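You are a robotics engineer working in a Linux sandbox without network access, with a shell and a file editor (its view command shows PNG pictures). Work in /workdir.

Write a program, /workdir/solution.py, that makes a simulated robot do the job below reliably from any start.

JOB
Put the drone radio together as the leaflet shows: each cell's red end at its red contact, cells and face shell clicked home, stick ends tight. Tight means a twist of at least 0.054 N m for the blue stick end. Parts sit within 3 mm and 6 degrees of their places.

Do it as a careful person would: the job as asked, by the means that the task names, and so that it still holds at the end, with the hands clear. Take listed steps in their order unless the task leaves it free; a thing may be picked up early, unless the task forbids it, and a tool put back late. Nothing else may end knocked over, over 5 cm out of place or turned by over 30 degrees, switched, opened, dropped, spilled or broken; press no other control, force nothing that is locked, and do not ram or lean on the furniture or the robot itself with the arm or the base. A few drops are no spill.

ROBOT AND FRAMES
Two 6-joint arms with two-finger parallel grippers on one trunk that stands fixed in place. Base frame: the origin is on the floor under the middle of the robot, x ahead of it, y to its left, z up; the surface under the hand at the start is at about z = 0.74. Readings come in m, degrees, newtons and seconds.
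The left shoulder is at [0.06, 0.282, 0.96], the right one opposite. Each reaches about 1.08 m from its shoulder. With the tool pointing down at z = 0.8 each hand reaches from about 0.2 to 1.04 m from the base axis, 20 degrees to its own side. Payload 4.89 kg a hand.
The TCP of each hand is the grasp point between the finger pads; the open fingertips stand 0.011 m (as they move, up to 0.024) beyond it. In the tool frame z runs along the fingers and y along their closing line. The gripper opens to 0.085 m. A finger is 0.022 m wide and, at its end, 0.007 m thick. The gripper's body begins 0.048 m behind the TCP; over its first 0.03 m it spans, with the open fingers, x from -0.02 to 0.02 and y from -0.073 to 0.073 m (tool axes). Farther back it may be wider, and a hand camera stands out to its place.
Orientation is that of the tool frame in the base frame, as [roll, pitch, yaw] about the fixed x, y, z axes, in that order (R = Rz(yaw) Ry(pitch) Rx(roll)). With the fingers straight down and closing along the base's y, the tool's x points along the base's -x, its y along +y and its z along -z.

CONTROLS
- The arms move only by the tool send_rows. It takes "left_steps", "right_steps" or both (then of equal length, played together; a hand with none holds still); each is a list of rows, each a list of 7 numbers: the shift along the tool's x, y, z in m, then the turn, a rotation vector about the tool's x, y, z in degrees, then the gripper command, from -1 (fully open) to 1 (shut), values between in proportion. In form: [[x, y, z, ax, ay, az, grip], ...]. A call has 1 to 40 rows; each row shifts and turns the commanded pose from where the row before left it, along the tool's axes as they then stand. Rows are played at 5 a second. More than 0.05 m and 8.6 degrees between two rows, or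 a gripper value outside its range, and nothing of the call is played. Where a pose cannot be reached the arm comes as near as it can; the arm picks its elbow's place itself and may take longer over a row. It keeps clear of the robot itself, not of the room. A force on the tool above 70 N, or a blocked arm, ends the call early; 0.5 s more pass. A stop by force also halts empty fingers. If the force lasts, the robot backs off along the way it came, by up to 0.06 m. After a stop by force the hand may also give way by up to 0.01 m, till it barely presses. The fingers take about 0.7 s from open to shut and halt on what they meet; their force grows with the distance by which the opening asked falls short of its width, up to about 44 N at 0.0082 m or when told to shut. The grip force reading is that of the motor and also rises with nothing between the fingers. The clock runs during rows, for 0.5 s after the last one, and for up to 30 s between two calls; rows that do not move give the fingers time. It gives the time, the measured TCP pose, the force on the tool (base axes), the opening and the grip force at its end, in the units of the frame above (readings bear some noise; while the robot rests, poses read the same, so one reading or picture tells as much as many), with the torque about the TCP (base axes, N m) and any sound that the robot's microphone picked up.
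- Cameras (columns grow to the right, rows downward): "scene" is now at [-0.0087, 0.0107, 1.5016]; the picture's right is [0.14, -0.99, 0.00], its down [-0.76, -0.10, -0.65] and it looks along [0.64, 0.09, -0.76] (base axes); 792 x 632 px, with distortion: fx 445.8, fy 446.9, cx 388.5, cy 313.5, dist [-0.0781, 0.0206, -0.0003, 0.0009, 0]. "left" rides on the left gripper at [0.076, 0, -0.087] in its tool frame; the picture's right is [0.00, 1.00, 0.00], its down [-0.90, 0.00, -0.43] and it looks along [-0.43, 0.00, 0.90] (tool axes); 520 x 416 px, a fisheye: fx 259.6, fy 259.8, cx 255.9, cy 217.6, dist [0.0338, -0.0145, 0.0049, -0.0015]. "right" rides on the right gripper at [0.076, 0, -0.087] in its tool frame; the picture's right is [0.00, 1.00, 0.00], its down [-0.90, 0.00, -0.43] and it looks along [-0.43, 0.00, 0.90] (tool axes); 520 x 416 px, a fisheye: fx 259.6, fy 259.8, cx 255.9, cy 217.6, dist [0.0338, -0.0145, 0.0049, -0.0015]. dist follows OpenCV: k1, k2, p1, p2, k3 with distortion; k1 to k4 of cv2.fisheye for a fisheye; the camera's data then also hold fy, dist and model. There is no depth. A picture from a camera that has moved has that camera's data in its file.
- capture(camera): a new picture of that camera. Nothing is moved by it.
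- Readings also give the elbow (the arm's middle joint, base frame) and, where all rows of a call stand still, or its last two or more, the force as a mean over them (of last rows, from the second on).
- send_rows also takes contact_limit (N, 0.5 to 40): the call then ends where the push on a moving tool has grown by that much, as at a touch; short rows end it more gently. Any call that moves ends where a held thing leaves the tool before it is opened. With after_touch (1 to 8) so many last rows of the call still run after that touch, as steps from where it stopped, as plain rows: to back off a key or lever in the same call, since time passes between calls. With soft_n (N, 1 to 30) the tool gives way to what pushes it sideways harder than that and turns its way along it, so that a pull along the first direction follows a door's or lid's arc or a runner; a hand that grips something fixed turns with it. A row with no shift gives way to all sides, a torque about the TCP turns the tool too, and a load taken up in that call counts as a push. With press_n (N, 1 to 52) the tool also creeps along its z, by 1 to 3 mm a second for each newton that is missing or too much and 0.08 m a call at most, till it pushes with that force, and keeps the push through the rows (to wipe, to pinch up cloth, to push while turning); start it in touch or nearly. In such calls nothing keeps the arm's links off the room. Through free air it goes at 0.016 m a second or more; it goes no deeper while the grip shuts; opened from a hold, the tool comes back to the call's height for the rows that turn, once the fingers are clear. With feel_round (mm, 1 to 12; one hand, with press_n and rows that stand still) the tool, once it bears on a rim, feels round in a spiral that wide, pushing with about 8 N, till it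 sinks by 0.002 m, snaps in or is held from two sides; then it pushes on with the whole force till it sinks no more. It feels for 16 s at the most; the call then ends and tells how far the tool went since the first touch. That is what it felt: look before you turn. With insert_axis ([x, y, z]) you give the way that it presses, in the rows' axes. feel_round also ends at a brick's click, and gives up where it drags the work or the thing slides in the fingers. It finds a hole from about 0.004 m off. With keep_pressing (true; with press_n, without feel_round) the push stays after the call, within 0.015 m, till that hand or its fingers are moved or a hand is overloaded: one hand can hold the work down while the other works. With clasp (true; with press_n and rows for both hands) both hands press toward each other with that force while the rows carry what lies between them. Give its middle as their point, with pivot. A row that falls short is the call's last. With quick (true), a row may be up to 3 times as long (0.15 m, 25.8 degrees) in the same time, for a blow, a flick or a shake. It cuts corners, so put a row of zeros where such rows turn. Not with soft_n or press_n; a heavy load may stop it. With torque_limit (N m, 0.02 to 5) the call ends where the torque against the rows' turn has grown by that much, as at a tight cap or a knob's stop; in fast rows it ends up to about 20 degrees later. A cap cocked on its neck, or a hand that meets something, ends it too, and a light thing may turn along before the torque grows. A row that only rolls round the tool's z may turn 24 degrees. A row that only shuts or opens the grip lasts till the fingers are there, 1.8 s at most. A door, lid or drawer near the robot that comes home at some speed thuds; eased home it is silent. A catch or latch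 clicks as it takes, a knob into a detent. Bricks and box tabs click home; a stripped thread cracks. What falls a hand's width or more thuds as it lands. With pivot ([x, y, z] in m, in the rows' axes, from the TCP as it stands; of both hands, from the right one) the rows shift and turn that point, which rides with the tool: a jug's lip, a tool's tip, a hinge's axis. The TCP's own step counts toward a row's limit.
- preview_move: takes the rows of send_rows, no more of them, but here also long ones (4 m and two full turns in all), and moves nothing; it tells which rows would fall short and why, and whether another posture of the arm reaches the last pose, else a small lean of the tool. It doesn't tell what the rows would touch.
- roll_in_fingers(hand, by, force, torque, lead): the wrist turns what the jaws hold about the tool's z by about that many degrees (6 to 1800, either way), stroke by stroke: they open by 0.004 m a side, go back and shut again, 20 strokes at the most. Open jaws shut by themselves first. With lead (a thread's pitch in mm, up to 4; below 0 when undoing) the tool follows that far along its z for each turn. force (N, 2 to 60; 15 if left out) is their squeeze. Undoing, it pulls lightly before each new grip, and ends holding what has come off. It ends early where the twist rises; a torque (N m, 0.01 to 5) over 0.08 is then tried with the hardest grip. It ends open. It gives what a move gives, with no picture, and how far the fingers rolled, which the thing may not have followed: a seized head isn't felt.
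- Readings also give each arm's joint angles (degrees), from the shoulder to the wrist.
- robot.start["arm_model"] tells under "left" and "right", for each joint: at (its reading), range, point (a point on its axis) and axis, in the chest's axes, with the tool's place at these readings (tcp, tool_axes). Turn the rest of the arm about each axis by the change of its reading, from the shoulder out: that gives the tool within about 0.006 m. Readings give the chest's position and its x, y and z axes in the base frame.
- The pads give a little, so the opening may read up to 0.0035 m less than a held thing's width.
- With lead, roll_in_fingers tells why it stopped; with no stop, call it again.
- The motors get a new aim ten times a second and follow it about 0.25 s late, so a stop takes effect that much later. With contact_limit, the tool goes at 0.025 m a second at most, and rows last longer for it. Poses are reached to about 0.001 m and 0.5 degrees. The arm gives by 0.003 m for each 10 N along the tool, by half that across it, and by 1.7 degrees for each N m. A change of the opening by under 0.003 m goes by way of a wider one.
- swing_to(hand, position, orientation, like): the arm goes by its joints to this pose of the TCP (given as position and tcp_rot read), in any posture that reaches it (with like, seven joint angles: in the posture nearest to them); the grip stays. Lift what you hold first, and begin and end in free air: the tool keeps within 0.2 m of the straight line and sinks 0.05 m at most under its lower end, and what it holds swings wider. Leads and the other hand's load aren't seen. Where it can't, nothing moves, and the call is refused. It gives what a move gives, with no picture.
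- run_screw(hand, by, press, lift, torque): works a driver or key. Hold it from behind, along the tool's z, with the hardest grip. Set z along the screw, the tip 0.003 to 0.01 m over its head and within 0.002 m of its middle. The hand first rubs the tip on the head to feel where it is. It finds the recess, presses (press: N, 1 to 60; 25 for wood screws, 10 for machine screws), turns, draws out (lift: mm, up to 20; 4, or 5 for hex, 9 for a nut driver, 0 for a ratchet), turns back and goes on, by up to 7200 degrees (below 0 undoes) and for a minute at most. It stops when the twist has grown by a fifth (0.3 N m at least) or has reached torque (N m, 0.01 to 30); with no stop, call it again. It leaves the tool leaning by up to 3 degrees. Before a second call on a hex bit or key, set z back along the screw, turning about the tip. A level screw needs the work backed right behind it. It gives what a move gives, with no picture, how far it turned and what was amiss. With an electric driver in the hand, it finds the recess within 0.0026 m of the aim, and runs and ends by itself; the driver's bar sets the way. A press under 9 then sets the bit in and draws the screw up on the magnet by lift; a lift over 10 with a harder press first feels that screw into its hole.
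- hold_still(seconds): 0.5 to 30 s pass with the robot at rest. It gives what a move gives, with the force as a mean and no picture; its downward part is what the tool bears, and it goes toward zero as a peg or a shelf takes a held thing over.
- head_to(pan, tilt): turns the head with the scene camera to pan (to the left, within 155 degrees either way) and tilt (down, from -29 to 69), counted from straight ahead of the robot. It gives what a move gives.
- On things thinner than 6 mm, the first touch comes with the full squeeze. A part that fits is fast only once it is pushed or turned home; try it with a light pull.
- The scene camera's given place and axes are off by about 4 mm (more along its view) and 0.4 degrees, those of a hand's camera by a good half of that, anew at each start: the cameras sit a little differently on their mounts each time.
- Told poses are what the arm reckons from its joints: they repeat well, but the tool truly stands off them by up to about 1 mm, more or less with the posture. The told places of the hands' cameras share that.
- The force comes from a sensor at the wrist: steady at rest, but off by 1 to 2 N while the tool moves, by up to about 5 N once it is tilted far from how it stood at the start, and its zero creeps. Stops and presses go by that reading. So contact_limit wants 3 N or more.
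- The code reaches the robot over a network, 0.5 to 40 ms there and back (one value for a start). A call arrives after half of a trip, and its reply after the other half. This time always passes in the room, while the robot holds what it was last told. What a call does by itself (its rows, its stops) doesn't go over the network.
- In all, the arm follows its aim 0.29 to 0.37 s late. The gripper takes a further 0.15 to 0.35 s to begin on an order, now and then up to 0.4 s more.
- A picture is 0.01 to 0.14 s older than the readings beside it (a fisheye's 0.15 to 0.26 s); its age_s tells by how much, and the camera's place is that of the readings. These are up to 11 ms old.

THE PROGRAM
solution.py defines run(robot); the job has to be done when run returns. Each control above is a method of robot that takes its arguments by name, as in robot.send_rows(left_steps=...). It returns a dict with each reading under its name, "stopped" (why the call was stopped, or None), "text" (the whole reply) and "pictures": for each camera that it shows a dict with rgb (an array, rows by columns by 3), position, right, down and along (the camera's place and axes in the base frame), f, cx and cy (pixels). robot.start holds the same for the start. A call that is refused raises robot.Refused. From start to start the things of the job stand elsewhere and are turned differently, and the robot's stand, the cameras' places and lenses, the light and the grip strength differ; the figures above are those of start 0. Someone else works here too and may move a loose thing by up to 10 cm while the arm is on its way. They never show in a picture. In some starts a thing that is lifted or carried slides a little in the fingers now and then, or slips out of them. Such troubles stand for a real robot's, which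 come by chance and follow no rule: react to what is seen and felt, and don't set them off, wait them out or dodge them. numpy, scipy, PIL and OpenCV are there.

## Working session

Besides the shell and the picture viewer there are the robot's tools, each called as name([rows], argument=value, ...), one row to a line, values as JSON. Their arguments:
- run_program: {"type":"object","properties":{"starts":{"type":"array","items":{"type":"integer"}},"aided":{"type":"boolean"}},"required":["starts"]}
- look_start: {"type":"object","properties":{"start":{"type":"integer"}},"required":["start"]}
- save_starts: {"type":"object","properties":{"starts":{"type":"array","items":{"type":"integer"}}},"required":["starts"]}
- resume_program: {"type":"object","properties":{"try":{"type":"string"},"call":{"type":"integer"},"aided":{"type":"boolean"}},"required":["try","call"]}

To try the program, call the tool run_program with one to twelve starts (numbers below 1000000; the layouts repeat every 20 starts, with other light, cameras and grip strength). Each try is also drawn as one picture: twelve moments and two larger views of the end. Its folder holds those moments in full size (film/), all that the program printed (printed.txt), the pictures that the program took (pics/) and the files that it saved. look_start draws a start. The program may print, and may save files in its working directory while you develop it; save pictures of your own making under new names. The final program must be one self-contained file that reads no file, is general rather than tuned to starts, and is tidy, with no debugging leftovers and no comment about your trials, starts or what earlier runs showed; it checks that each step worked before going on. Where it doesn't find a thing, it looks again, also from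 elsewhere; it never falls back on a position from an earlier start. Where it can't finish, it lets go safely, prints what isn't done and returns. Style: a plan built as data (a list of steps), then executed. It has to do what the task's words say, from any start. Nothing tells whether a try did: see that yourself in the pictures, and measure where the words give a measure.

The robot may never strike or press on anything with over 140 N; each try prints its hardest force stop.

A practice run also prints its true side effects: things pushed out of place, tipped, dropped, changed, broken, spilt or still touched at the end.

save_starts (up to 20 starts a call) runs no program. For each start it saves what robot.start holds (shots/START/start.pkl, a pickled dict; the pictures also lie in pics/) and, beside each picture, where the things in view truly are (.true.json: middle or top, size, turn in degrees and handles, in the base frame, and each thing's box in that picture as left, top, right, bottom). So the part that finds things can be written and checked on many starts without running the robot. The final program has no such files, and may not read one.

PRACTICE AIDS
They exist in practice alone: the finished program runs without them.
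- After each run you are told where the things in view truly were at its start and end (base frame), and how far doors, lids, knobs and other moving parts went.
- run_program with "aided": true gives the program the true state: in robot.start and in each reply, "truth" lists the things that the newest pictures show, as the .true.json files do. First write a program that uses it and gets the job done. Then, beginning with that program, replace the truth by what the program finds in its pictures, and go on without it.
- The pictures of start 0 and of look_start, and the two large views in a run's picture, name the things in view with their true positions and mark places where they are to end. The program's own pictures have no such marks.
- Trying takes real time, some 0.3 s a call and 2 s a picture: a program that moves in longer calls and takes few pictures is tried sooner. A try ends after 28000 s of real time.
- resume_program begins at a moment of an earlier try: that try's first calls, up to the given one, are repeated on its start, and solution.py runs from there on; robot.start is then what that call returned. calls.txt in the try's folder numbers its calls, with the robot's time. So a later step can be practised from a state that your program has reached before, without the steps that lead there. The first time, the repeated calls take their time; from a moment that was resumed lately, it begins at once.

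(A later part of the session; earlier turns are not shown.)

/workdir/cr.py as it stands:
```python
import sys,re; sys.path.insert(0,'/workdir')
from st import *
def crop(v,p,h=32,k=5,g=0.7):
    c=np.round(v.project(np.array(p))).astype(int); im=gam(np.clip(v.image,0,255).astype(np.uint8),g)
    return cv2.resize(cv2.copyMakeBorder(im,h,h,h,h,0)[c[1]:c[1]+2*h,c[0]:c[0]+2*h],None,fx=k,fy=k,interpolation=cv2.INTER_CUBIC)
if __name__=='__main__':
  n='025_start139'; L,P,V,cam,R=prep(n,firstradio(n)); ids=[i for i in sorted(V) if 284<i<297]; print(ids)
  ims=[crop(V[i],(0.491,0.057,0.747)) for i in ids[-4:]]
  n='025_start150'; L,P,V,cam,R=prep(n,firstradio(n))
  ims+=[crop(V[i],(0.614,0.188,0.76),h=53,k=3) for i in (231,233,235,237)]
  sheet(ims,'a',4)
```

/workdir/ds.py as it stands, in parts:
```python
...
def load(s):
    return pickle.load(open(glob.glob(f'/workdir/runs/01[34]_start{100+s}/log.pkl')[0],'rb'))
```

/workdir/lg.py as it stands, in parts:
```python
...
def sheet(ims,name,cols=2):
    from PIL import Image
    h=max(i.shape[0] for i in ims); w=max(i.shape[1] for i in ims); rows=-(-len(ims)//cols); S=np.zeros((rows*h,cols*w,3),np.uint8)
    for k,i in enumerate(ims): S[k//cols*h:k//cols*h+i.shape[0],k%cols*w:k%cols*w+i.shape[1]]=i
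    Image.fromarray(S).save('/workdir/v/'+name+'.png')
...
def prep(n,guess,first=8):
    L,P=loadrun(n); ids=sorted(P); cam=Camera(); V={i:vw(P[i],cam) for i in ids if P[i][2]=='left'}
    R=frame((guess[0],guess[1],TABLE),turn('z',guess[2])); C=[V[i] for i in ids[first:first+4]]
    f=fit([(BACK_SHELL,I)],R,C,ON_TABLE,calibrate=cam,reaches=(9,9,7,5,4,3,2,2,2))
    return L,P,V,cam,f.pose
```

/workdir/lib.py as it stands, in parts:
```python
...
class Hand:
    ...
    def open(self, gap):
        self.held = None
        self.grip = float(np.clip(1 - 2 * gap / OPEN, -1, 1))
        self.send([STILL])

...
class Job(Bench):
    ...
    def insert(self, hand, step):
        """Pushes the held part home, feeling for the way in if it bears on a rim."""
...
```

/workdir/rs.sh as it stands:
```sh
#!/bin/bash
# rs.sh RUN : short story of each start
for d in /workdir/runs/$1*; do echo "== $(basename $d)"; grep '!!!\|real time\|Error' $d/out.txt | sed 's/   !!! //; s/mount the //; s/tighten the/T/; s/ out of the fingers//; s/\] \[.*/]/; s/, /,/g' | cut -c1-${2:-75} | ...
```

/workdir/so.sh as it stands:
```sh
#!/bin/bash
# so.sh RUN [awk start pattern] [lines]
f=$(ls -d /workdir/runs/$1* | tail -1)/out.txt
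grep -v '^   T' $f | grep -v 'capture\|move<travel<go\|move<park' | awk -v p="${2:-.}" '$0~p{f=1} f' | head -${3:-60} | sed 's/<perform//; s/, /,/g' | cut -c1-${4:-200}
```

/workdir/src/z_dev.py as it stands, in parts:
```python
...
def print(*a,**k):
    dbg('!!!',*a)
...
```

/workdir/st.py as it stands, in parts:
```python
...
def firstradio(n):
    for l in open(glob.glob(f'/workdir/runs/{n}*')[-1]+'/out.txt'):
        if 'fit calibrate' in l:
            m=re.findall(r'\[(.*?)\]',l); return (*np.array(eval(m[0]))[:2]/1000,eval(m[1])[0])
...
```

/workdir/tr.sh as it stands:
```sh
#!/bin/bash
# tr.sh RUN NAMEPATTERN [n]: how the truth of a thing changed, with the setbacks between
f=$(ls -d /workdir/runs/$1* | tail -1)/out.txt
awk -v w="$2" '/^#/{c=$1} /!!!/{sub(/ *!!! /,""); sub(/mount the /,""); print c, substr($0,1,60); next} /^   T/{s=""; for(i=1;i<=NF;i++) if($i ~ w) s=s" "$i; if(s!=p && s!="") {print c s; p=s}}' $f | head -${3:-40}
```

```bash
cd /workdir; ./rs.sh 027 62 | cut -c1-1500
```

```text
== 027_start137
DROP first cell 0.93 [565.4,137.1,784.0]|first cell: the cell slipped|DROP second cell 0.07 [471.7,275.6,783.2]|second cell: the cell slipped|DROP first gimbal 0.79 [635.6,55.5,774.6]|first gimbal: the gimbal slipped|DROP second gimbal 0.77 [640.9,96.2,804.4]|second gimbal: the gimbal slipped|15 second gimbal: the gimbal is not where it was|if _tm.time()-_T0>3300: raise RuntimeError('dev time limit|RuntimeError: dev time limit|real time 3307 cpu 1822|
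== 027_start139
DROP first cell 0.94 [579.3,81.8,783.3]|first cell: the cell slipped|DROP second cell 0.37 [496.7,247.1,783.4]|second cell: the cell slipped|DROP first gimbal 0.09 [446.7,15.2,774.0]|first gimbal: the gimbal slipped|DROP second gimbal 0.95 [623.5,151.8,803.8]|second gimbal: the gimbal slipped|DROP face shell 0.71 [607.3,178.9,806.2]|face shell: the face shell slipped|DROP first stick end 0.82 [652.0,33.8,805.4]|first stick end: the stick end slipped|3 first stick end: the stick end has to be taken afresh|DROP second stick end 0.52 [521.4,38.9,805.3]|second stick end: the stick end slipped|second stick end: the stick end has to be taken afresh|The radio is together.|real time 1324 cpu 157|
== 027_start150
first cell: the fingers met something|first cell: the cell has to be taken afresh|DROP first cell 0.2 [478.7,0.7,814.5]|first cell: the cell slipped|DROP second cell 0.38 [536.5,-76.9,784.6]|second cell: the cell slipped|second cell: the fingers missed the cell|DROP first gimbal 0.89 [679.3,8.8,774.4]|first gimbal: the gimbal has to be taken afresh|DROP second gimbal 0.5 [554.1,105.6,805.3]|second gimbal: the gimbal slipped|2 face shell: the face shell slipped|DROP first stick end 0.22 [548.3,-92.4,804.9]|first stick end: the stick end slipped|first stick end: the stick end has to be taken afresh|first stick end: the stick end slipped|first stick end: the stick end has to be taken afresh|DROP second stick end 0.27 [667.8,-143.1,805.7]|second stick end: the stick end slipped|2 second stick end: the stick end has to be taken afresh|second stick end: the stick end slipped|second stick end: the stick end has to be taken afresh|The radio is together.|real time 1568 cpu 182|
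== 027_start207
DROP first cell 0.06 [420.7,70.0,814.8]|first cell: the cell slipped|second cell: the fingers missed the cell|DROP second cell 0.29 [444.8,306.2,783.7]|second cell: the cell slipped|DROP first gimbal 0.26 [468.2,23.7,774.7]|first gimbal: the gimbal slipped|DROP second gimbal 0.34 [485.3,-8.4,805.6]|second gimbal: the gimbal slipped|DROP face shell 0.89 [587.1,250.0,805.9]|face shell: the face shell slipped|face shell: the radio has been moved|DROP first stick end 0.72 [603.0,155.4,805.3]|first stick end: the stick end slipped|DROP second stick end 0.63 [584.9,159.0,804.9]|second stick end: the stick end slipped|The radio is together.|real time 1580 cpu 182|
== 027_start212
DROP first cell 0.79 [699.4,143.0,783.5]|first cell: the cell slipped|first cell: the fingers met something|first cell: the cell has to be taken afresh|DROP second cell 0.7 [669.2,161.6,783.2]|second cell: the cell slipped|first gimbal: the gimbal slipped|DROP second gimbal 0.72 [696.7,35.5,805.2]|second gimbal: the gimbal slipped|second gimbal: the gimbal has to be taken afresh|DROP face shell 0.55 [704.9,261.0,806.2]|face shell: the face shell slipped|DROP first stick end 0.6 [709.3,98.0,805.0]|first stick end: the stick end slipped|DROP second stick end 0.42 [621.8,6.8,805.2]|second stick end: the stick end slipped|The radio is together.|real time 1353 cpu 180|
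== 027_start213
DROP first cell 0.58 [586.3,104.6,813.9]|first cell: the cell slipped|DROP second cell 0.62 [576.9,208.0,783.5]|second cell: the cell slipped|second cell: the cell has to be taken afresh|DROP first gimbal 0.28 [674.8,54.5,775.1]|first gimbal: the gimbal slipped|DROP second gimbal 0.77 [635.5,171.2,805.7]|second gimbal: the gimbal slipped|second gimbal: the gimbal is not where it was|3 second gimbal: no loose gimbal is in sight|second gimbal: the gimbal is not where it was|second gimbal: no loose gimbal is in sight|second gimbal: the fingers met something|second gimbal: the radio has been moved|second gimbal: it is not home|2 second gimbal: the radio has been moved|second gimbal: it is not home|second gimbal: the fingers met something|second gimbal: it is not home|DROP face shell 0.56 [664.0,238.6,805.3]|face shell: the face shell slipped|face shell: the radio has been moved|9 face shell: it is not home|if _tm.time()-_T0>3300: raise RuntimeError('dev time limit|RuntimeError: dev time limit|real time 3301 cpu 1220|
== 027_start214
DROP first cell 0.86 [537.1,127.0,783.4]|first cell: the cell slipped|first cell: the radio has been moved|second cell: the cell has been moved|DROP second cell 0.38 [604.1,41.3,783.9]|second cell: the cell slipped|second cell: the cell has to be taken afresh|DROP first gimbal 0.29 [481.4,40.9,774.3]|first gimbal: the gimbal slipped|DROP second gimbal 0.2 [499.6,324.7,804.2]|second gimbal: the gimbal slipped|2 face shell: the face shell slipped|DROP first stick end 0.3 [642.1,17.0,805.0]|first stick end: the stick end slipped|DROP second stick end 0.87 [581.9,158.2,804.8]|second stick end: the stick end slipped|The radio is together.|real time 1204 cpu 129|
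== 027_start215
DROP first cell 0.95 [524.5,12.0,783.4]|first cell: the cell slipped|DROP second cell 0.63 [494.8,99.6,783.5]|second cell: the cell slipped|second cell: the cell has to be taken afresh|DROP first gimbal 0.93 [574.1,-8.6,806.0]|first gimbal: the gimbal slipped|second gimbal: the gimbal slipped|DROP face shell 0.25 [552.2,251.0,806.0]|face shell: the face shell slipped|DROP first stick end 0.37 [619.9,-50.6,804.9]|first stick end: the stick end slipped|DROP second stick end 0.89 [587.8,70.0,805.8]|second stick end: the stick end slipped|The radio is together.|real time 1144 cpu 134|
== 027_start216
first cell: the fingers met something|first cell: the cell has to be taken afresh|DROP first cell 0.88 [682.1,207.0,783.8]|first cell: the cell slipped|DROP second cell 0.79 [688.0,97.2,815.5]|second cell: the cell slipped|DROP first gimbal 0.92 [652.7,180.0,774.7]|DROP second gimbal 0.22 [510.2,-15.3,804.9]|second gimbal: the gimbal slipped|DROP face shell 0.41 [660.4,296.5,805.0]|face shell: the face shell slipped|DROP first stick end 0.65 [679.1,109.2,804.4]|first stick end: the stick end slipped|first stick end: the stick end has to be taken afresh|DROP second stick end 0.5 [684.9,-40.3,805.6]|second stick end: the stick end slipped|The radio is together.|real time 1213 cpu 140|
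== 027_start218
DROP first cell 0.13 [628.0,-10.8,783.2]|first cell: the cell slipped|DROP second cell 0.19 [603.1,189.0,783.6]|second cell: the cell slipped|DROP first gimbal 0.3 [809.3,-63.9,774.8]|first gimbal: the gimbal slipped|DROP second gimbal 0.92 [751.9,99.7,804.9]|second gimbal: the gimbal slipped|DROP face shell 0.8 [729.0,112.0,805.5]|face shell: the face shell slipped|DROP first stick end 0.55 [718.3,-28.5,804.8]|first stick end: the stick end slipped|DROP second stick end 0.49 [746.9,-36.5,805.7]|second stick end: the stick end slipped|The radio is together.|real time 1320 cpu 166|
```

```bash
cd /workdir && ./tr.sh 027_start207 '^shell' 60 | tail -22; echo; ./tr.sh 027_start213 'shell|gimbal' 90 | sed -n '12,70p' | cut -c1-150
```

```text
#146 DROP first gimbal 0.26 [468.2, 23.7, 774.7] [66.2, -0.1, -0.
#149 first gimbal: the gimbal slipped out of the fingers
#154 shell[595,229,751]y-92t0 shell[599,419,757]y79t0
#199 DROP second gimbal 0.34 [485.3, -8.4, 805.6] [7.8, -0.2, 0.0
#201 second gimbal: the gimbal slipped out of the fingers
#229 shell[596,229,751]y-92t0 shell[599,419,757]y79t0
#243 DROP face shell 0.89 [587.1, 250.0, 805.9] [-73.7, -0.5, 0.3
#245 face shell: the face shell slipped out of the fingers
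#250 shell[596,229,751]y-92t0 shell[576,256,783]y-68t16
#276 shell[596,229,751]y-92t0 shell[518,383,823]y-65t0
#276 face shell: the radio has been moved
#283 shell[596,229,751]y-92t0 shell[589,432,757]y-180t0
#305 shell[596,229,751]y-92t0 shell[578,90,823]y-93t0
#307 shell[596,229,751]y-92t0 shell[585,229,795]y-92t0
#315 shell[596,229,751]y-92t0 shell[585,229,771]y-92t0
#333 DROP first stick end 0.72 [603.0, 155.4, 805.3] [-1.6, -0.1,
#335 first stick end: the stick end slipped out of the fingers
#439 shell[596,229,751]y-93t0 shell[586,230,771]y-93t0
#453 DROP second stick end 0.63 [584.9, 159.0, 804.9] [-1.5, 0.1,
#455 second stick end: the stick end slipped out of the fingers
#684 shell[596,229,751]y-94t0 shell[586,230,771]y-94t0
#687 The radio is together.

#152 shell[671,181,751]y-79t0 gimbal[510,-17,762]y2t0 gimbal[678,61,762]y59t0 shell[652,360,757]y-3t0
#156 shell[671,181,751]y-79t0 gimbal[510,-17,762]y2t0 gimbal[632,35,762]y59t0 shell[652,360,757]y-3t0
#170 shell[671,181,751]y-79t0 gimbal[510,-17,762]y2t0 gimbal[692,136,798]y11t0 shell[652,360,757]y-3t0
#172 shell[671,181,751]y-79t0 gimbal[510,-17,762]y2t0 gimbal[691,135,780]y11t1 shell[652,360,757]y-3t0
#179 shell[671,181,751]y-79t0 gimbal[510,-17,762]y2t0 gimbal[691,136,766]y11t0 shell[652,360,757]y-3t0
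#193 DROP second gimbal 0.77 [635.5, 171.2, 805.7] [8.3, -0.5, -0
#195 second gimbal: the gimbal slipped out of the fingers
#200 shell[671,181,751]y-79t0 gimbal[684,181,763]y-154t140 gimbal[691,136,766]y10t0 shell[652,360,757]y-3t0
#210 second gimbal: the gimbal is not where it was
#230 second gimbal: no loose gimbal is in sight
#250 second gimbal: no loose gimbal is in sight
#266 second gimbal: no loose gimbal is in sight
#294 second gimbal: the gimbal is not where it was
#314 second gimbal: no loose gimbal is in sight
#343 second gimbal: the fingers met something
#361 shell[680,183,751]y-90t0 gimbal[692,181,763]y-164t140 gimbal[674,229,826]y-78t0 shell[652,360,757]y-3t0
#361 second gimbal: the radio has been moved
#368 shell[680,183,751]y-90t0 gimbal[692,181,763]y-164t140 gimbal[600,25,762]y-179t0 shell[652,360,757]y-3t0
#382 shell[680,183,751]y-90t0 gimbal[692,181,763]y-164t140 gimbal[691,231,829]y-90t0 shell[652,360,757]y-3t0
#384 shell[679,181,751]y-90t0 gimbal[689,168,763]y-146t143 gimbal[690,231,781]y-90t1 shell[652,360,757]y-3t0
#393 shell[680,169,751]y-92t0 gimbal[692,156,763]y-139t144 gimbal[691,225,773]y-92t0 shell[652,360,757]y-3t0
#399 second gimbal: it is not home
#419 shell[681,168,751]y-93t0 gimbal[693,155,763]y-139t144 gimbal[691,229,827]y-91t0 shell[652,360,757]y-3t0
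#419 second gimbal: the radio has been moved
#426 shell[681,168,751]y-93t0 gimbal[693,155,763]y-139t144 gimbal[601,25,762]y-180t0 shell[652,360,757]y-3t0
#444 shell[681,168,751]y-93t0 gimbal[693,155,763]y-139t144 gimbal[691,229,830]y90t1 shell[652,360,757]y-3t0
#444 second gimbal: the radio has been moved
#451 shell[681,168,751]y-93t0 gimbal[693,155,763]y-139t144 gimbal[600,25,762]y0t0 shell[652,360,757]y-3t0
#473 shell[681,168,751]y-93t0 gimbal[693,155,763]y-139t144 gimbal[696,215,828]y-94t0 shell[652,360,757]y-3t0
#475 shell[681,168,751]y-93t0 gimbal[693,155,763]y-139t144 gimbal[694,215,781]y-93t0 shell[652,360,757]y-3t0
#484 shell[681,160,751]y-94t0 gimbal[698,144,763]y-129t144 gimbal[697,210,770]y-94t12 shell[652,360,757]y-3t0
#486 second gimbal: it is not home
#499 second gimbal: the fingers met something
#503 shell[680,156,751]y-96t0 gimbal[703,142,763]y-121t144 gimbal[696,206,770]y-95t12 shell[652,360,757]y-3t0
#517 shell[681,156,751]y-96t0 gimbal[704,143,763]y-121t144 gimbal[695,202,826]y-7t2 shell[652,360,757]y-3t0
#519 shell[681,156,751]y-96t0 gimbal[704,143,763]y-121t144 gimbal[696,203,781]y-7t1 shell[652,360,757]y-3t0
#528 shell[681,146,751]y-96t0 gimbal[708,132,763]y-106t145 gimbal[698,196,770]y-7t12 shell[652,360,757]y-3t0
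#530 second gimbal: it is not home
#547 shell[682,143,751]y-97t0 gimbal[711,123,764]y-92t141 gimbal[700,192,828]y-6t2 shell[652,360,757]y-3t0
#549 shell[682,143,751]y-97t0 gimbal[711,123,764]y-92t141 gimbal[700,190,780]y-7t1 shell[652,360,757]y-3t0
#556 shell[682,143,751]y-97t0 gimbal[711,122,764]y-91t140 gimbal[699,190,766]y-7t0 shell[652,360,757]y-3t0
#570 DROP face shell 0.56 [664.0, 238.6, 805.3] [-55.8, 0.2, -0.2
#572 face shell: the face shell slipped out of the fingers
#577 shell[682,143,751]y-97t0 gimbal[711,122,764]y-91t140 gimbal[700,189,766]y-7t0 shell[669,241,776]y-53t13
#603 shell[682,143,751]y-97t0 gimbal[711,122,764]y-91t140 gimbal[700,189,766]y-7t0 shell[578,348,822]y-49t1
#603 face shell: the radio has been moved
#610 shell[682,143,751]y-97t0 gimbal[711,122,764]y-91t140 gimbal[700,189,766]y-7t0 shell[540,-11,757]y-90t0
#632 shell[682,143,751]y-97t0 gimbal[711,122,764]y-91t140 gimbal[700,189,766]y-7t0 shell[656,6,823]y-97t0
#634 shell[682,143,751]y-97t0 gimbal[709,126,763]y-94t145 gimbal[700,189,766]y-7t0 shell[673,144,797]y-96t1
#644 shell[683,147,751]y-94t0 gimbal[713,131,763]y-85t146 gimbal[698,194,766]y-4t0 shell[675,143,782]y-95t17
#650 face shell: it is not home
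#678 shell[683,147,751]y-94t0 gimbal[712,131,763]y-87t144 gimbal[698,194,766]y-4t0 shell[665,2,822]y-95t0
#680 shell[683,147,751]y-94t0 gimbal[710,130,763]y-90t145 gimbal[698,194,766]y-4t0 shell[674,147,797]y-94t1
#690 shell[683,153,751]y-92t0 gimbal[715,138,763]y-78t147 gimbal[697,200,766]y-1t0 shell[677,148,782]y-92t16
#696 face shell: it is not home
#716 shell[683,153,751]y-92t0 gimbal[714,138,763]y-81t144 gimbal[697,200,766]y-1t0 shell[661,8,823]y-94t1
#718 shell[683,153,751]y-92t0 gimbal[712,137,763]y-85t146 gimbal[697,200,766]y-1t0 shell[676,152,797]y-92t2
#728 shell[682,156,751]y-90t0 gimbal[713,141,763]y-82t147 gimbal[694,203,766]y0t0 shell[674,151,782]y-91t16
#734 face shell: it is not home
```

```bash
cd /workdir && ./tr.sh 027_start137 'gimbal' 30 | tail -22 | cut -c1-100; ./so.sh 027_start137 'DROP second gimbal' 34 230
```

```text
#132 gimbal[652,41,762]y11t0 gimbal[526,-140,762]y113t0
#146 gimbal[607,98,797]y45t0 gimbal[526,-140,762]y113t0
#148 gimbal[606,99,781]y45t0 gimbal[526,-140,762]y113t0
#155 gimbal[606,99,766]y45t0 gimbal[526,-140,762]y113t0
#169 DROP second gimbal 0.77 [640.9, 96.2, 804.4] [-28.9, -0.2, -
#171 second gimbal: the gimbal slipped out of the fingers
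#176 gimbal[606,99,766]y45t0 gimbal[656,64,766]y45t90
#186 second gimbal: the gimbal is not where it was
#214 second gimbal: the gimbal is not where it was
#242 second gimbal: the gimbal is not where it was
#266 second gimbal: the gimbal is not where it was
#294 second gimbal: the gimbal is not where it was
#322 second gimbal: the gimbal is not where it was
#350 second gimbal: the gimbal is not where it was
#374 second gimbal: the gimbal is not where it was
#402 second gimbal: the gimbal is not where it was
#430 second gimbal: the gimbal is not where it was
#458 second gimbal: the gimbal is not where it was
#482 second gimbal: the gimbal is not where it was
#510 second gimbal: the gimbal is not where it was
#538 second gimbal: the gimbal is not where it was
#566 second gimbal: the gimbal is not where it was
   !!! DROP second gimbal 0.77 [640.9,96.2,804.4] [-28.9,-0.2,-0.0]
#170 t322 _bring2<mount<carry_out [3] l p[640.9,96.2,836.2] r[-179.8,0.2,150.9] F[-0.85,0.25,0.06] Tz0.0 g49.5/0 
#171 t324 _bring2<mount<carry_out [5] l p[640.9,96.2,836.2] r[-179.8,0.2,150.9] F[-0.96,0.25,-0.02] Tz0.01 g0.0/30 
   !!! mount the second gimbal: the gimbal slipped out of the fingers
#172 t325 open<let_go<free_hands [1] l p[640.9,96.2,836.2] r[-179.8,0.2,150.9] F[-0.95,0.3,-0.12] Tz0.0 g8.0/0 
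#173 t327 move<let_go<free_hands [6] l p[640.9,96.2,866.3] r[-179.8,0.2,150.9] F[-0.94,0.98,-0.13] Tz-0.02 g8.0/0 
#174 t329 open<let_go<free_hands [1] l p[640.9,96.2,866.3] r[-179.8,0.2,150.9] F[-0.81,0.77,0.0] Tz-0.01 g84.8/0 
   fit measure_radio back 2 [624.3,148.6,740.0] [-134.6,0.0,0.0] d [0.1,-0.1,-0.0] 0.1deg q0.74
   fit rate gimbal 2 [677.8,167.7,747.0] [-134.7,4.9,-0.6] d [4.1,0.4,2.6] 4.9deg q0.17
   >>> second gimbal 0.07 [-3.2  2.7  2.6] 4.9
   sight gimbal 2  0.06 [659,67,763] 
   sight gimbal 2 fallen 0.58 [658,62,764] [0.69,-0.73,0.01] ; 0.04 [642,95,762] [0.53,0.13,-0.84] ; 0.01 [778,174,760] [-1.0,-0.0,-0.02]
   fit rate gimbal 2 [647.2,93.2,799.1] [-16.4,-8.3,-9.2] d [6.3,-2.9,-5.3] 18.0deg q0.06
   sight gimbal 2  0.05 [651,67,763]  ; 0.01 [791,12,763] 
   sight gimbal 2 fallen 0.21 [638,70,795] [0.64,-0.74,-0.21] ; 0.17 [643,73,773] [0.5,-0.25,-0.83] ; 0.15 [623,71,821] [0.63,-0.78,-0.0]
   fit rate gimbal 2 [644.9,87.9,796.3] [-41.0,0.1,-19.0] d [3.9,-8.3,-8.1] 22.5deg q0.20
   !!! mount the second gimbal: the gimbal is not where it was
   fit measure_radio back 2 [624.0,148.5,740.0] [-134.6,0.0,0.0] d [-0.3,-0.0,-0.0] 0.0deg q0.75
   fit rate gimbal 2 [676.0,168.8,747.8] [-134.6,3.5,-0.3] d [2.6,1.6,3.3] 3.5deg q0.15
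   >>> second gimbal 0.06 [-2.9  0.8  3.3] 3.5
   sight face shell 8  0.56 [615,341,757]  ; 0.05 [863,23,757]  ; 0.02 [865,110,757] 
   sight gimbal 8  0.08 [843,69,763]  ; 0.04 [646,66,763]  ; 0.03 [900,215,763] 
   sight gimbal 8 fallen 0.47 [657,65,765] [0.74,-0.67,-0.08] ; 0.26 [803,65,760] [-0.79,0.14,-0.59] ; 0.20 [865,228,765] [0.62,-0.09,-0.78]
   sight stick end 8  0.80 [607,-6,750]  ; 0.73 [703,-18,750]  ; 0.27 [515,-274,742] 
   sight gimbal 2  0.05 [653,67,763]  ; 0.02 [642,129,763]  ; 0.01 [785,12,763] 
   sight gimbal 2 fallen 0.19 [636,72,793] [0.59,-0.8,-0.12] ; 0.02 [632,47,879] [0.22,0.95,-0.21] ; 0.02 [806,90,762] [-0.48,0.83,-0.3]
   fit rate gimbal 2 [641.4,79.5,765.0] [0.707,-0.707,-0.016] d [1.1,-1.1,-1.7] 6.7deg q0.79
   sight gimbal 2  0.05 [651,67,763]  ; 0.01 [791,11,763] 
   sight gimbal 2 fallen 0.21 [646,72,770] [0.63,-0.35,-0.69] ; 0.18 [623,70,820] [0.64,-0.77,0.02] ; 0.16 [659,66,767] [0.75,-0.66,0.02]
   fit rate gimbal 2 [640.4,79.8,766.2] [0.715,-0.696,-0.061] d [0.1,-0.7,-0.4] 4.8deg q0.82
   !!! mount the second gimbal: the gimbal is not where it was
   fit measure_radio back 2 [624.1,148.7,740.0] [-134.6,-0.0,-0.0] d [0.2,0.1,-0.0] 0.1deg q0.75
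   fit rate gimbal 2 [676.5,168.9,747.3] [-134.6,2.8,-2.2] d [3.0,1.5,2.8] 3.5deg q0.17
   >>> second gimbal 0.07 [-3.2  1.1  2.8] 3.5
```

```bash
cd /workdir && ./so.sh 027_start213 'DROP second gimbal' 75 200 | grep -v 'free_hands\|fit measure\|fit rate gimbal 2 .*q0.[012]' | cut -c1-200; grep 'capture' runs/027_start213/out.txt | awk '{print $1}' | tr '\n' ' ' | cut -c1-900
```

```text
   !!! DROP second gimbal 0.77 [635.5,171.2,805.7] [8.3,-0.5,-0.2]
#194 t368 _bring2<mount<carry_out [3] l p[635.4,171.3,837.8] r[-179.9,0.3,-171.8] F[0.09,-0.54,-0.09] Tz0.01 g50.0/0 
#195 t370 _bring2<mount<carry_out [5] l p[635.4,171.3,837.8] r[-179.9,0.3,-171.8] F[0.09,-0.41,-0.01] Tz0.0 g0.0/17 
   !!! mount the second gimbal: the gimbal slipped out of the fingers
   >>> second gimbal 0.04 [1.1 0.4 1.5] 2.5
   sight gimbal 2  0.01 [680,183,763] 
   sight gimbal 2 fallen 0.13 [685,178,763] [0.67,0.03,-0.74] ; 0.09 [632,161,815] [0.7,-0.71,-0.13] ; 0.08 [684,154,793] [0.41,-0.13,0.9]
   sight gimbal 2  0.06 [684,185,763] 
   sight gimbal 2 fallen 0.05 [687,123,792] [0.47,-0.23,0.85] ; 0.05 [630,279,806] [0.11,0.96,0.25] ; 0.04 [606,234,863] [-0.18,0.97,-0.15]
   !!! mount the second gimbal: the gimbal is not where it was
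   >>> second gimbal 0.04 [1.1 1.4 2.4] 2.0
   sight face shell 8  0.51 [653,359,757]  ; 0.11 [898,146,757]  ; 0.11 [936,350,757] 
   sight gimbal 8  0.05 [872,94,763]  ; 0.04 [685,181,763]  ; 0.01 [794,-204,763] 
   sight gimbal 8 fallen 0.20 [834,115,760] [-0.75,0.1,-0.65] ; 0.14 [863,108,767] [0.8,-0.13,0.58] ; 0.10 [803,-288,803] [0.02,0.52,-0.85]
   sight stick end 8  0.79 [780,27,750]  ; 0.73 [624,-124,749]  ; 0.19 [565,-226,741] 
   !!! mount the second gimbal: no loose gimbal is in sight
   >>> second gimbal 0.04 [1.5 1.4 2.3] 1.6
   sight face shell 8  0.45 [653,358,757]  ; 0.05 [887,153,757]  ; 0.03 [892,59,757] 
   sight gimbal 8  0.04 [808,-192,763]  ; 0.03 [883,104,763]  ; 0.03 [682,187,763] 
   sight gimbal 8 fallen 0.15 [668,130,799] [0.18,0.1,0.98] ; 0.10 [923,-242,760] [-0.58,0.01,-0.82] ; 0.08 [831,113,763] [-0.44,-0.08,-0.9]
   sight stick end 8  0.74 [623,-124,750]  ; 0.71 [779,27,751]  ; 0.26 [561,-214,754] 
   !!! mount the second gimbal: no loose gimbal is in sight
   >>> second gimbal 0.04 [1.3 0.5 1.7] 1.2
   sight face shell 6  0.47 [653,359,757]  ; 0.09 [915,75,757]  ; 0.04 [890,149,757] 
   sight gimbal 6  0.07 [873,106,763]  ; 0.04 [684,184,763]  ; 0.03 [803,-202,763] 
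   sight gimbal 6 fallen 0.21 [836,109,754] [-0.92,0.07,-0.39] ; 0.18 [857,97,771] [0.8,-0.18,0.58] ; 0.11 [790,-249,832] [0.04,0.55,-0.84]
   sight stick end 6  0.79 [623,-123,750]  ; 0.77 [779,27,750]  ; 0.22 [564,-226,742] 
   !!! mount the second gimbal: no loose gimbal is in sight
   >>> second gimbal 0.05 [2.2 2.  2.9] 0.6
   sight face shell 8  0.53 [653,359,757]  ; 0.14 [901,152,757]  ; 0.04 [894,58,757] 
   sight gimbal 8  0.10 [877,100,763]  ; 0.05 [684,182,763]  ; 0.04 [802,-197,763] 
   sight gimbal 8 fallen 0.26 [841,105,753] [-0.78,0.16,-0.61] ; 0.15 [799,-272,799] [0.04,0.99,-0.1] ; 0.15 [864,103,775] [0.47,-0.08,0.88]
   sight stick end 8  0.77 [780,27,749]  ; 0.76 [623,-124,750]  ; 0.27 [564,-212,751] 
   sight gimbal 2  0.03 [870,99,763]  ; 0.02 [845,146,763]  ; 0.01 [821,50,763] 
   sight gimbal 2 fallen 0.08 [858,9,784] [0.53,0.82,-0.22] ; 0.06 [840,108,766] [-0.22,0.04,0.98] ; 0.05 [843,29,772] [0.51,0.83,-0.2]
   fit rate gimbal 2 [864.5,103.6,760.6] [-0.769,0.145,-0.623] d [5.3,2.0,-6.6] 7.5deg q0.68
   sight gimbal 2  0.05 [842,114,763]  ; 0.02 [868,100,763]  ; 0.02 [833,68,763] 
   sight gimbal 2 fallen 0.16 [824,111,763] [-0.97,0.18,0.17] ; 0.07 [855,13,787] [0.48,0.86,-0.19] ; 0.04 [821,19,763] [0.61,0.61,-0.51]
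   fit rate gimbal 2 [861.2,104.2,752.7] [-0.798,0.154,-0.582] d [2.0,2.6,-14.5] 8.2deg q0.67
   !!! mount the second gimbal: the gimbal is not where it was
   >>> second gimbal 0.04 [2.1 1.4 2.6] 0.1
   sight face shell 8  0.52 [653,359,757]  ; 0.13 [910,68,757]  ; 0.11 [936,350,757] 
   sight gimbal 8  0.05 [872,94,763]  ; 0.04 [685,181,763]  ; 0.01 [926,269,763] 
   sight gimbal 8 fallen 0.18 [833,104,757] [-0.77,0.26,-0.58] ; 0.12 [853,97,773] [0.71,-0.26,0.66] ; 0.10 [802,-288,803] [0.26,0.58,-0.77]
   sight stick end 8  0.78 [780,27,750]  ; 0.78 [624,-124,749]  ; 0.17 [565,-226,740] 
   !!! mount the second gimbal: no loose gimbal is in sight
   >>> second gimbal 0.04 [2.  2.1 1.9] 0.8
   sight face shell 8  0.57 [653,358,757]  ; 0.06 [896,89,757]  ; 0.04 [889,152,757] 
   sight gimbal 8  0.05 [806,-226,763]  ; 0.05 [806,-192,763]  ; 0.02 [683,191,763] 
   sight gimbal 8 fallen 0.26 [682,133,780]  ; 0.15 [669,131,798] [0.18,0.03,0.98] ; 0.11 [812,101,781] [-0.67,0.15,-0.73]
   sight stick end 8  0.74 [623,-124,749]  ; 0.69 [779,27,750]  ; 0.27 [561,-214,753] 
   sight gimbal 2  0.04 [688,180,763]  ; 0.01 [808,66,763]  ; 0.01 [812,110,763] 
   sight gimbal 2 fallen 0.01 [779,161,777] [0.98,-0.2,0.08] ; 0.01 [685,152,863] [-0.95,-0.32,-0.03] ; 0.01 [810,37,769] [0.77,0.6,0.21]
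   fit rate gimbal 2 [690.7,134.9,745.4] [87.5,-0.4,-0.2] d [10.2,3.0,-12.0] 5.4deg q1.00
   grasp 1.0 [690.5,135.1,777.2] [-177.5,0.4,179.8] h-3 [40. 54.  6.]
   fit rate gimbal 1 [690.8,135.1,745.4] [87.5,-0.4,-0.2] d [0.1,0.2,-0.0] 0.0deg q1.00
#3 #5 #7 #9 #11 #13 #15 #17 #19 #21 #23 #25 #27 #29 #31 #44 #46 #48 #50 #52 #59 #61 #68 #70 #72 #74 #76 #89 #91 #93 #95 #97 #108 #110 #112 #114 #116 #122 #124 #131 #133 #135 #137 #139 #152 #154 #156 #158 #160 #162 #164 #170 #172 #179 #181 #183 #185 #187 #200 #202 #204 #206 #208 #210 #212 #214 #216 #218 #220 #222 #224 #226 #228 #230 #232 #234 #236 #238 #240 #242 #244 #246 #248 #250 #252 #254 #256 #258 #260 #262 #264 #266 #268 #270 #272 #274 #276 #278 #280 #282 #284 #286 #288 #290 #292 #294 #296 #298 #300 #302 #304 #306 #308 #310 #312 #314 #316 #318 #320 #322 #324 #326 #328 #330 #332 #334 #336 #338 #340 #347 #349 #351 #353 #355 #361 #368 #370 #372 #374 #376 #382 #384 #393 #395 #397 #399 #401 #403 #405 #407 #409 #411 #413 #419 #426 #428 #430 #432 #434 #436 #438 #444 #451 #453 #455 #457 #459 #461 #463 #465 #467 #473 #475 #484 #486 #488 #490 #492 #494 #496 #503 #505 #507 #509 #511 #517 #519 #
```

```bash
cd /workdir && cat > /tmp/c6.py <<'EOF'
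import sys; sys.path.insert(0,'/workdir')
from cr import *
n='027_start213'; L,P,V,cam,R=prep(n,firstradio(n))
ims=[crop(V[i],(0.684,0.181,0.763),h=60,k=3,g=0.55) for i in (200,202,204,206,208,210)]
n='027_start137'; L,P,V,cam,R=prep(n,firstradio(n)); ids=[i for i in sorted(V) if i>171][:30]; print(ids)
ims+=[crop(V[i],(0.656,0.064,0.766),h=60,k=3,g=0.55) for i in (180,182,184,186,208,210)]
sheet(ims,'a',4)
EOF
python /tmp/c6.py
```

```text
[176, 178, 180, 182, 184, 186, 188, 190, 192, 194, 196, 198, 200, 202, 204, 206, 208, 210, 212, 214, 216, 218, 220, 222, 224, 226, 228, 230, 232, 234]
```

View /workdir/v/a.png

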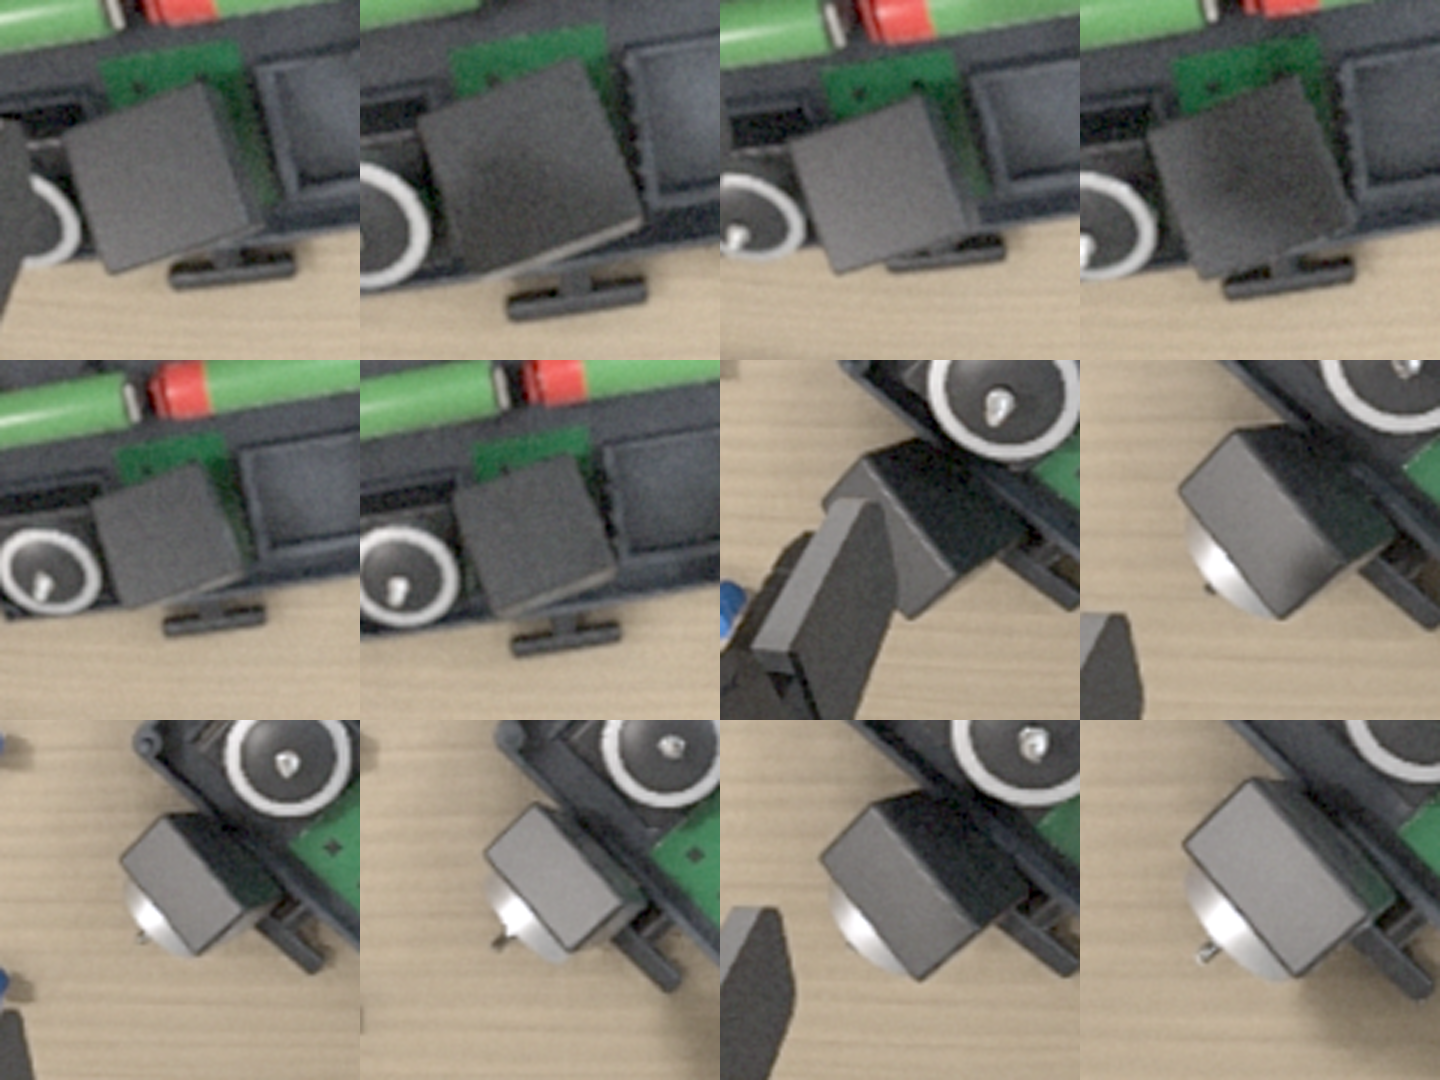

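```bash
cd /workdir && cp -r src /tmp/src_c && python mkcases.py cases2.pkl 027 && python - <<'EOF'
import pickle,numpy as np
C=pickle.load(open('/workdir/cases2.pkl','rb'))
for i,c in enumerate(C):
    if c['name'] in('gimbal','face shell'): print(i,c['run'][-3:],c['name'],c['ids'],np.round(np.array(c['truth']['centre'])*1000),c['truth']['tilt'],c['old'])
EOF
```

```text
49 {'cell': 2, 'gimbal': 17, 'face shell': 12, 'stick end': 18}
0 137 gimbal (180, 182) [656.  64. 766.] 90  0.58 
1 137 gimbal (184, 186) [656.  64. 766.] 90  0.21 
2 137 gimbal (208, 210) [656.  64. 766.] 90  0.19 
3 139 gimbal (180, 182) [623. 152. 773.] 0  0.84 
4 139 face shell (228, 230) [607. 183. 783.] 15  0.69 
10 150 gimbal (248, 250) [556. 114. 765.] 7  0.74 
18 207 face shell (266, 268) [576. 256. 783.] 16  0.75 
21 212 gimbal (212, 214) [689.  -9. 760.] 90  0.43 
22 212 gimbal (216, 218) [689.  -9. 760.] 90  0.53 
23 212 face shell (280, 282) [710. 265. 781.] 17  0.82 
25 213 gimbal (204, 206) [684. 181. 763.] 140  0.13 
26 213 gimbal (208, 210) [684. 181. 763.] 140  0.05 
27 213 gimbal (336, 338) [684. 181. 763.] 140  0.01 
28 213 gimbal (409, 411) [691. 225. 773.] 0  0.12 
29 213 gimbal (492, 494) [697. 210. 770.] 12  0.14 
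30 213 gimbal (507, 509) [696. 206. 770.] 12  0.89 
31 213 gimbal (536, 538) [698. 196. 770.] 12  0.18 
32 213 face shell (593, 595) [669. 241. 776.] 13  0.58 
33 213 face shell (668, 670) [675. 143. 782.] 17  0.70 
34 213 face shell (706, 708) [677. 148. 782.] 16  0.73 
35 213 face shell (782, 784) [676. 156. 782.] 17  0.72 
36 213 face shell (820, 822) [677. 159. 782.] 16  0.72 
37 213 face shell (896, 898) [675. 166. 785.] 15  0.08 
38 213 face shell (934, 936) [671. 167. 782.] 17  0.69 
42 215 gimbal (159, 161) [572. -11. 773.] 0  0.88 
44 216 face shell (244, 246) [665. 303. 764.] 7  0.81 
46 218 gimbal (194, 196) [751. 100. 773.] 0  0.13 
47 218 gimbal (198, 200) [751. 100. 773.] 0  0.84 
48 218 face shell (246, 248) [727. 117. 781.] 15  0.71 
```

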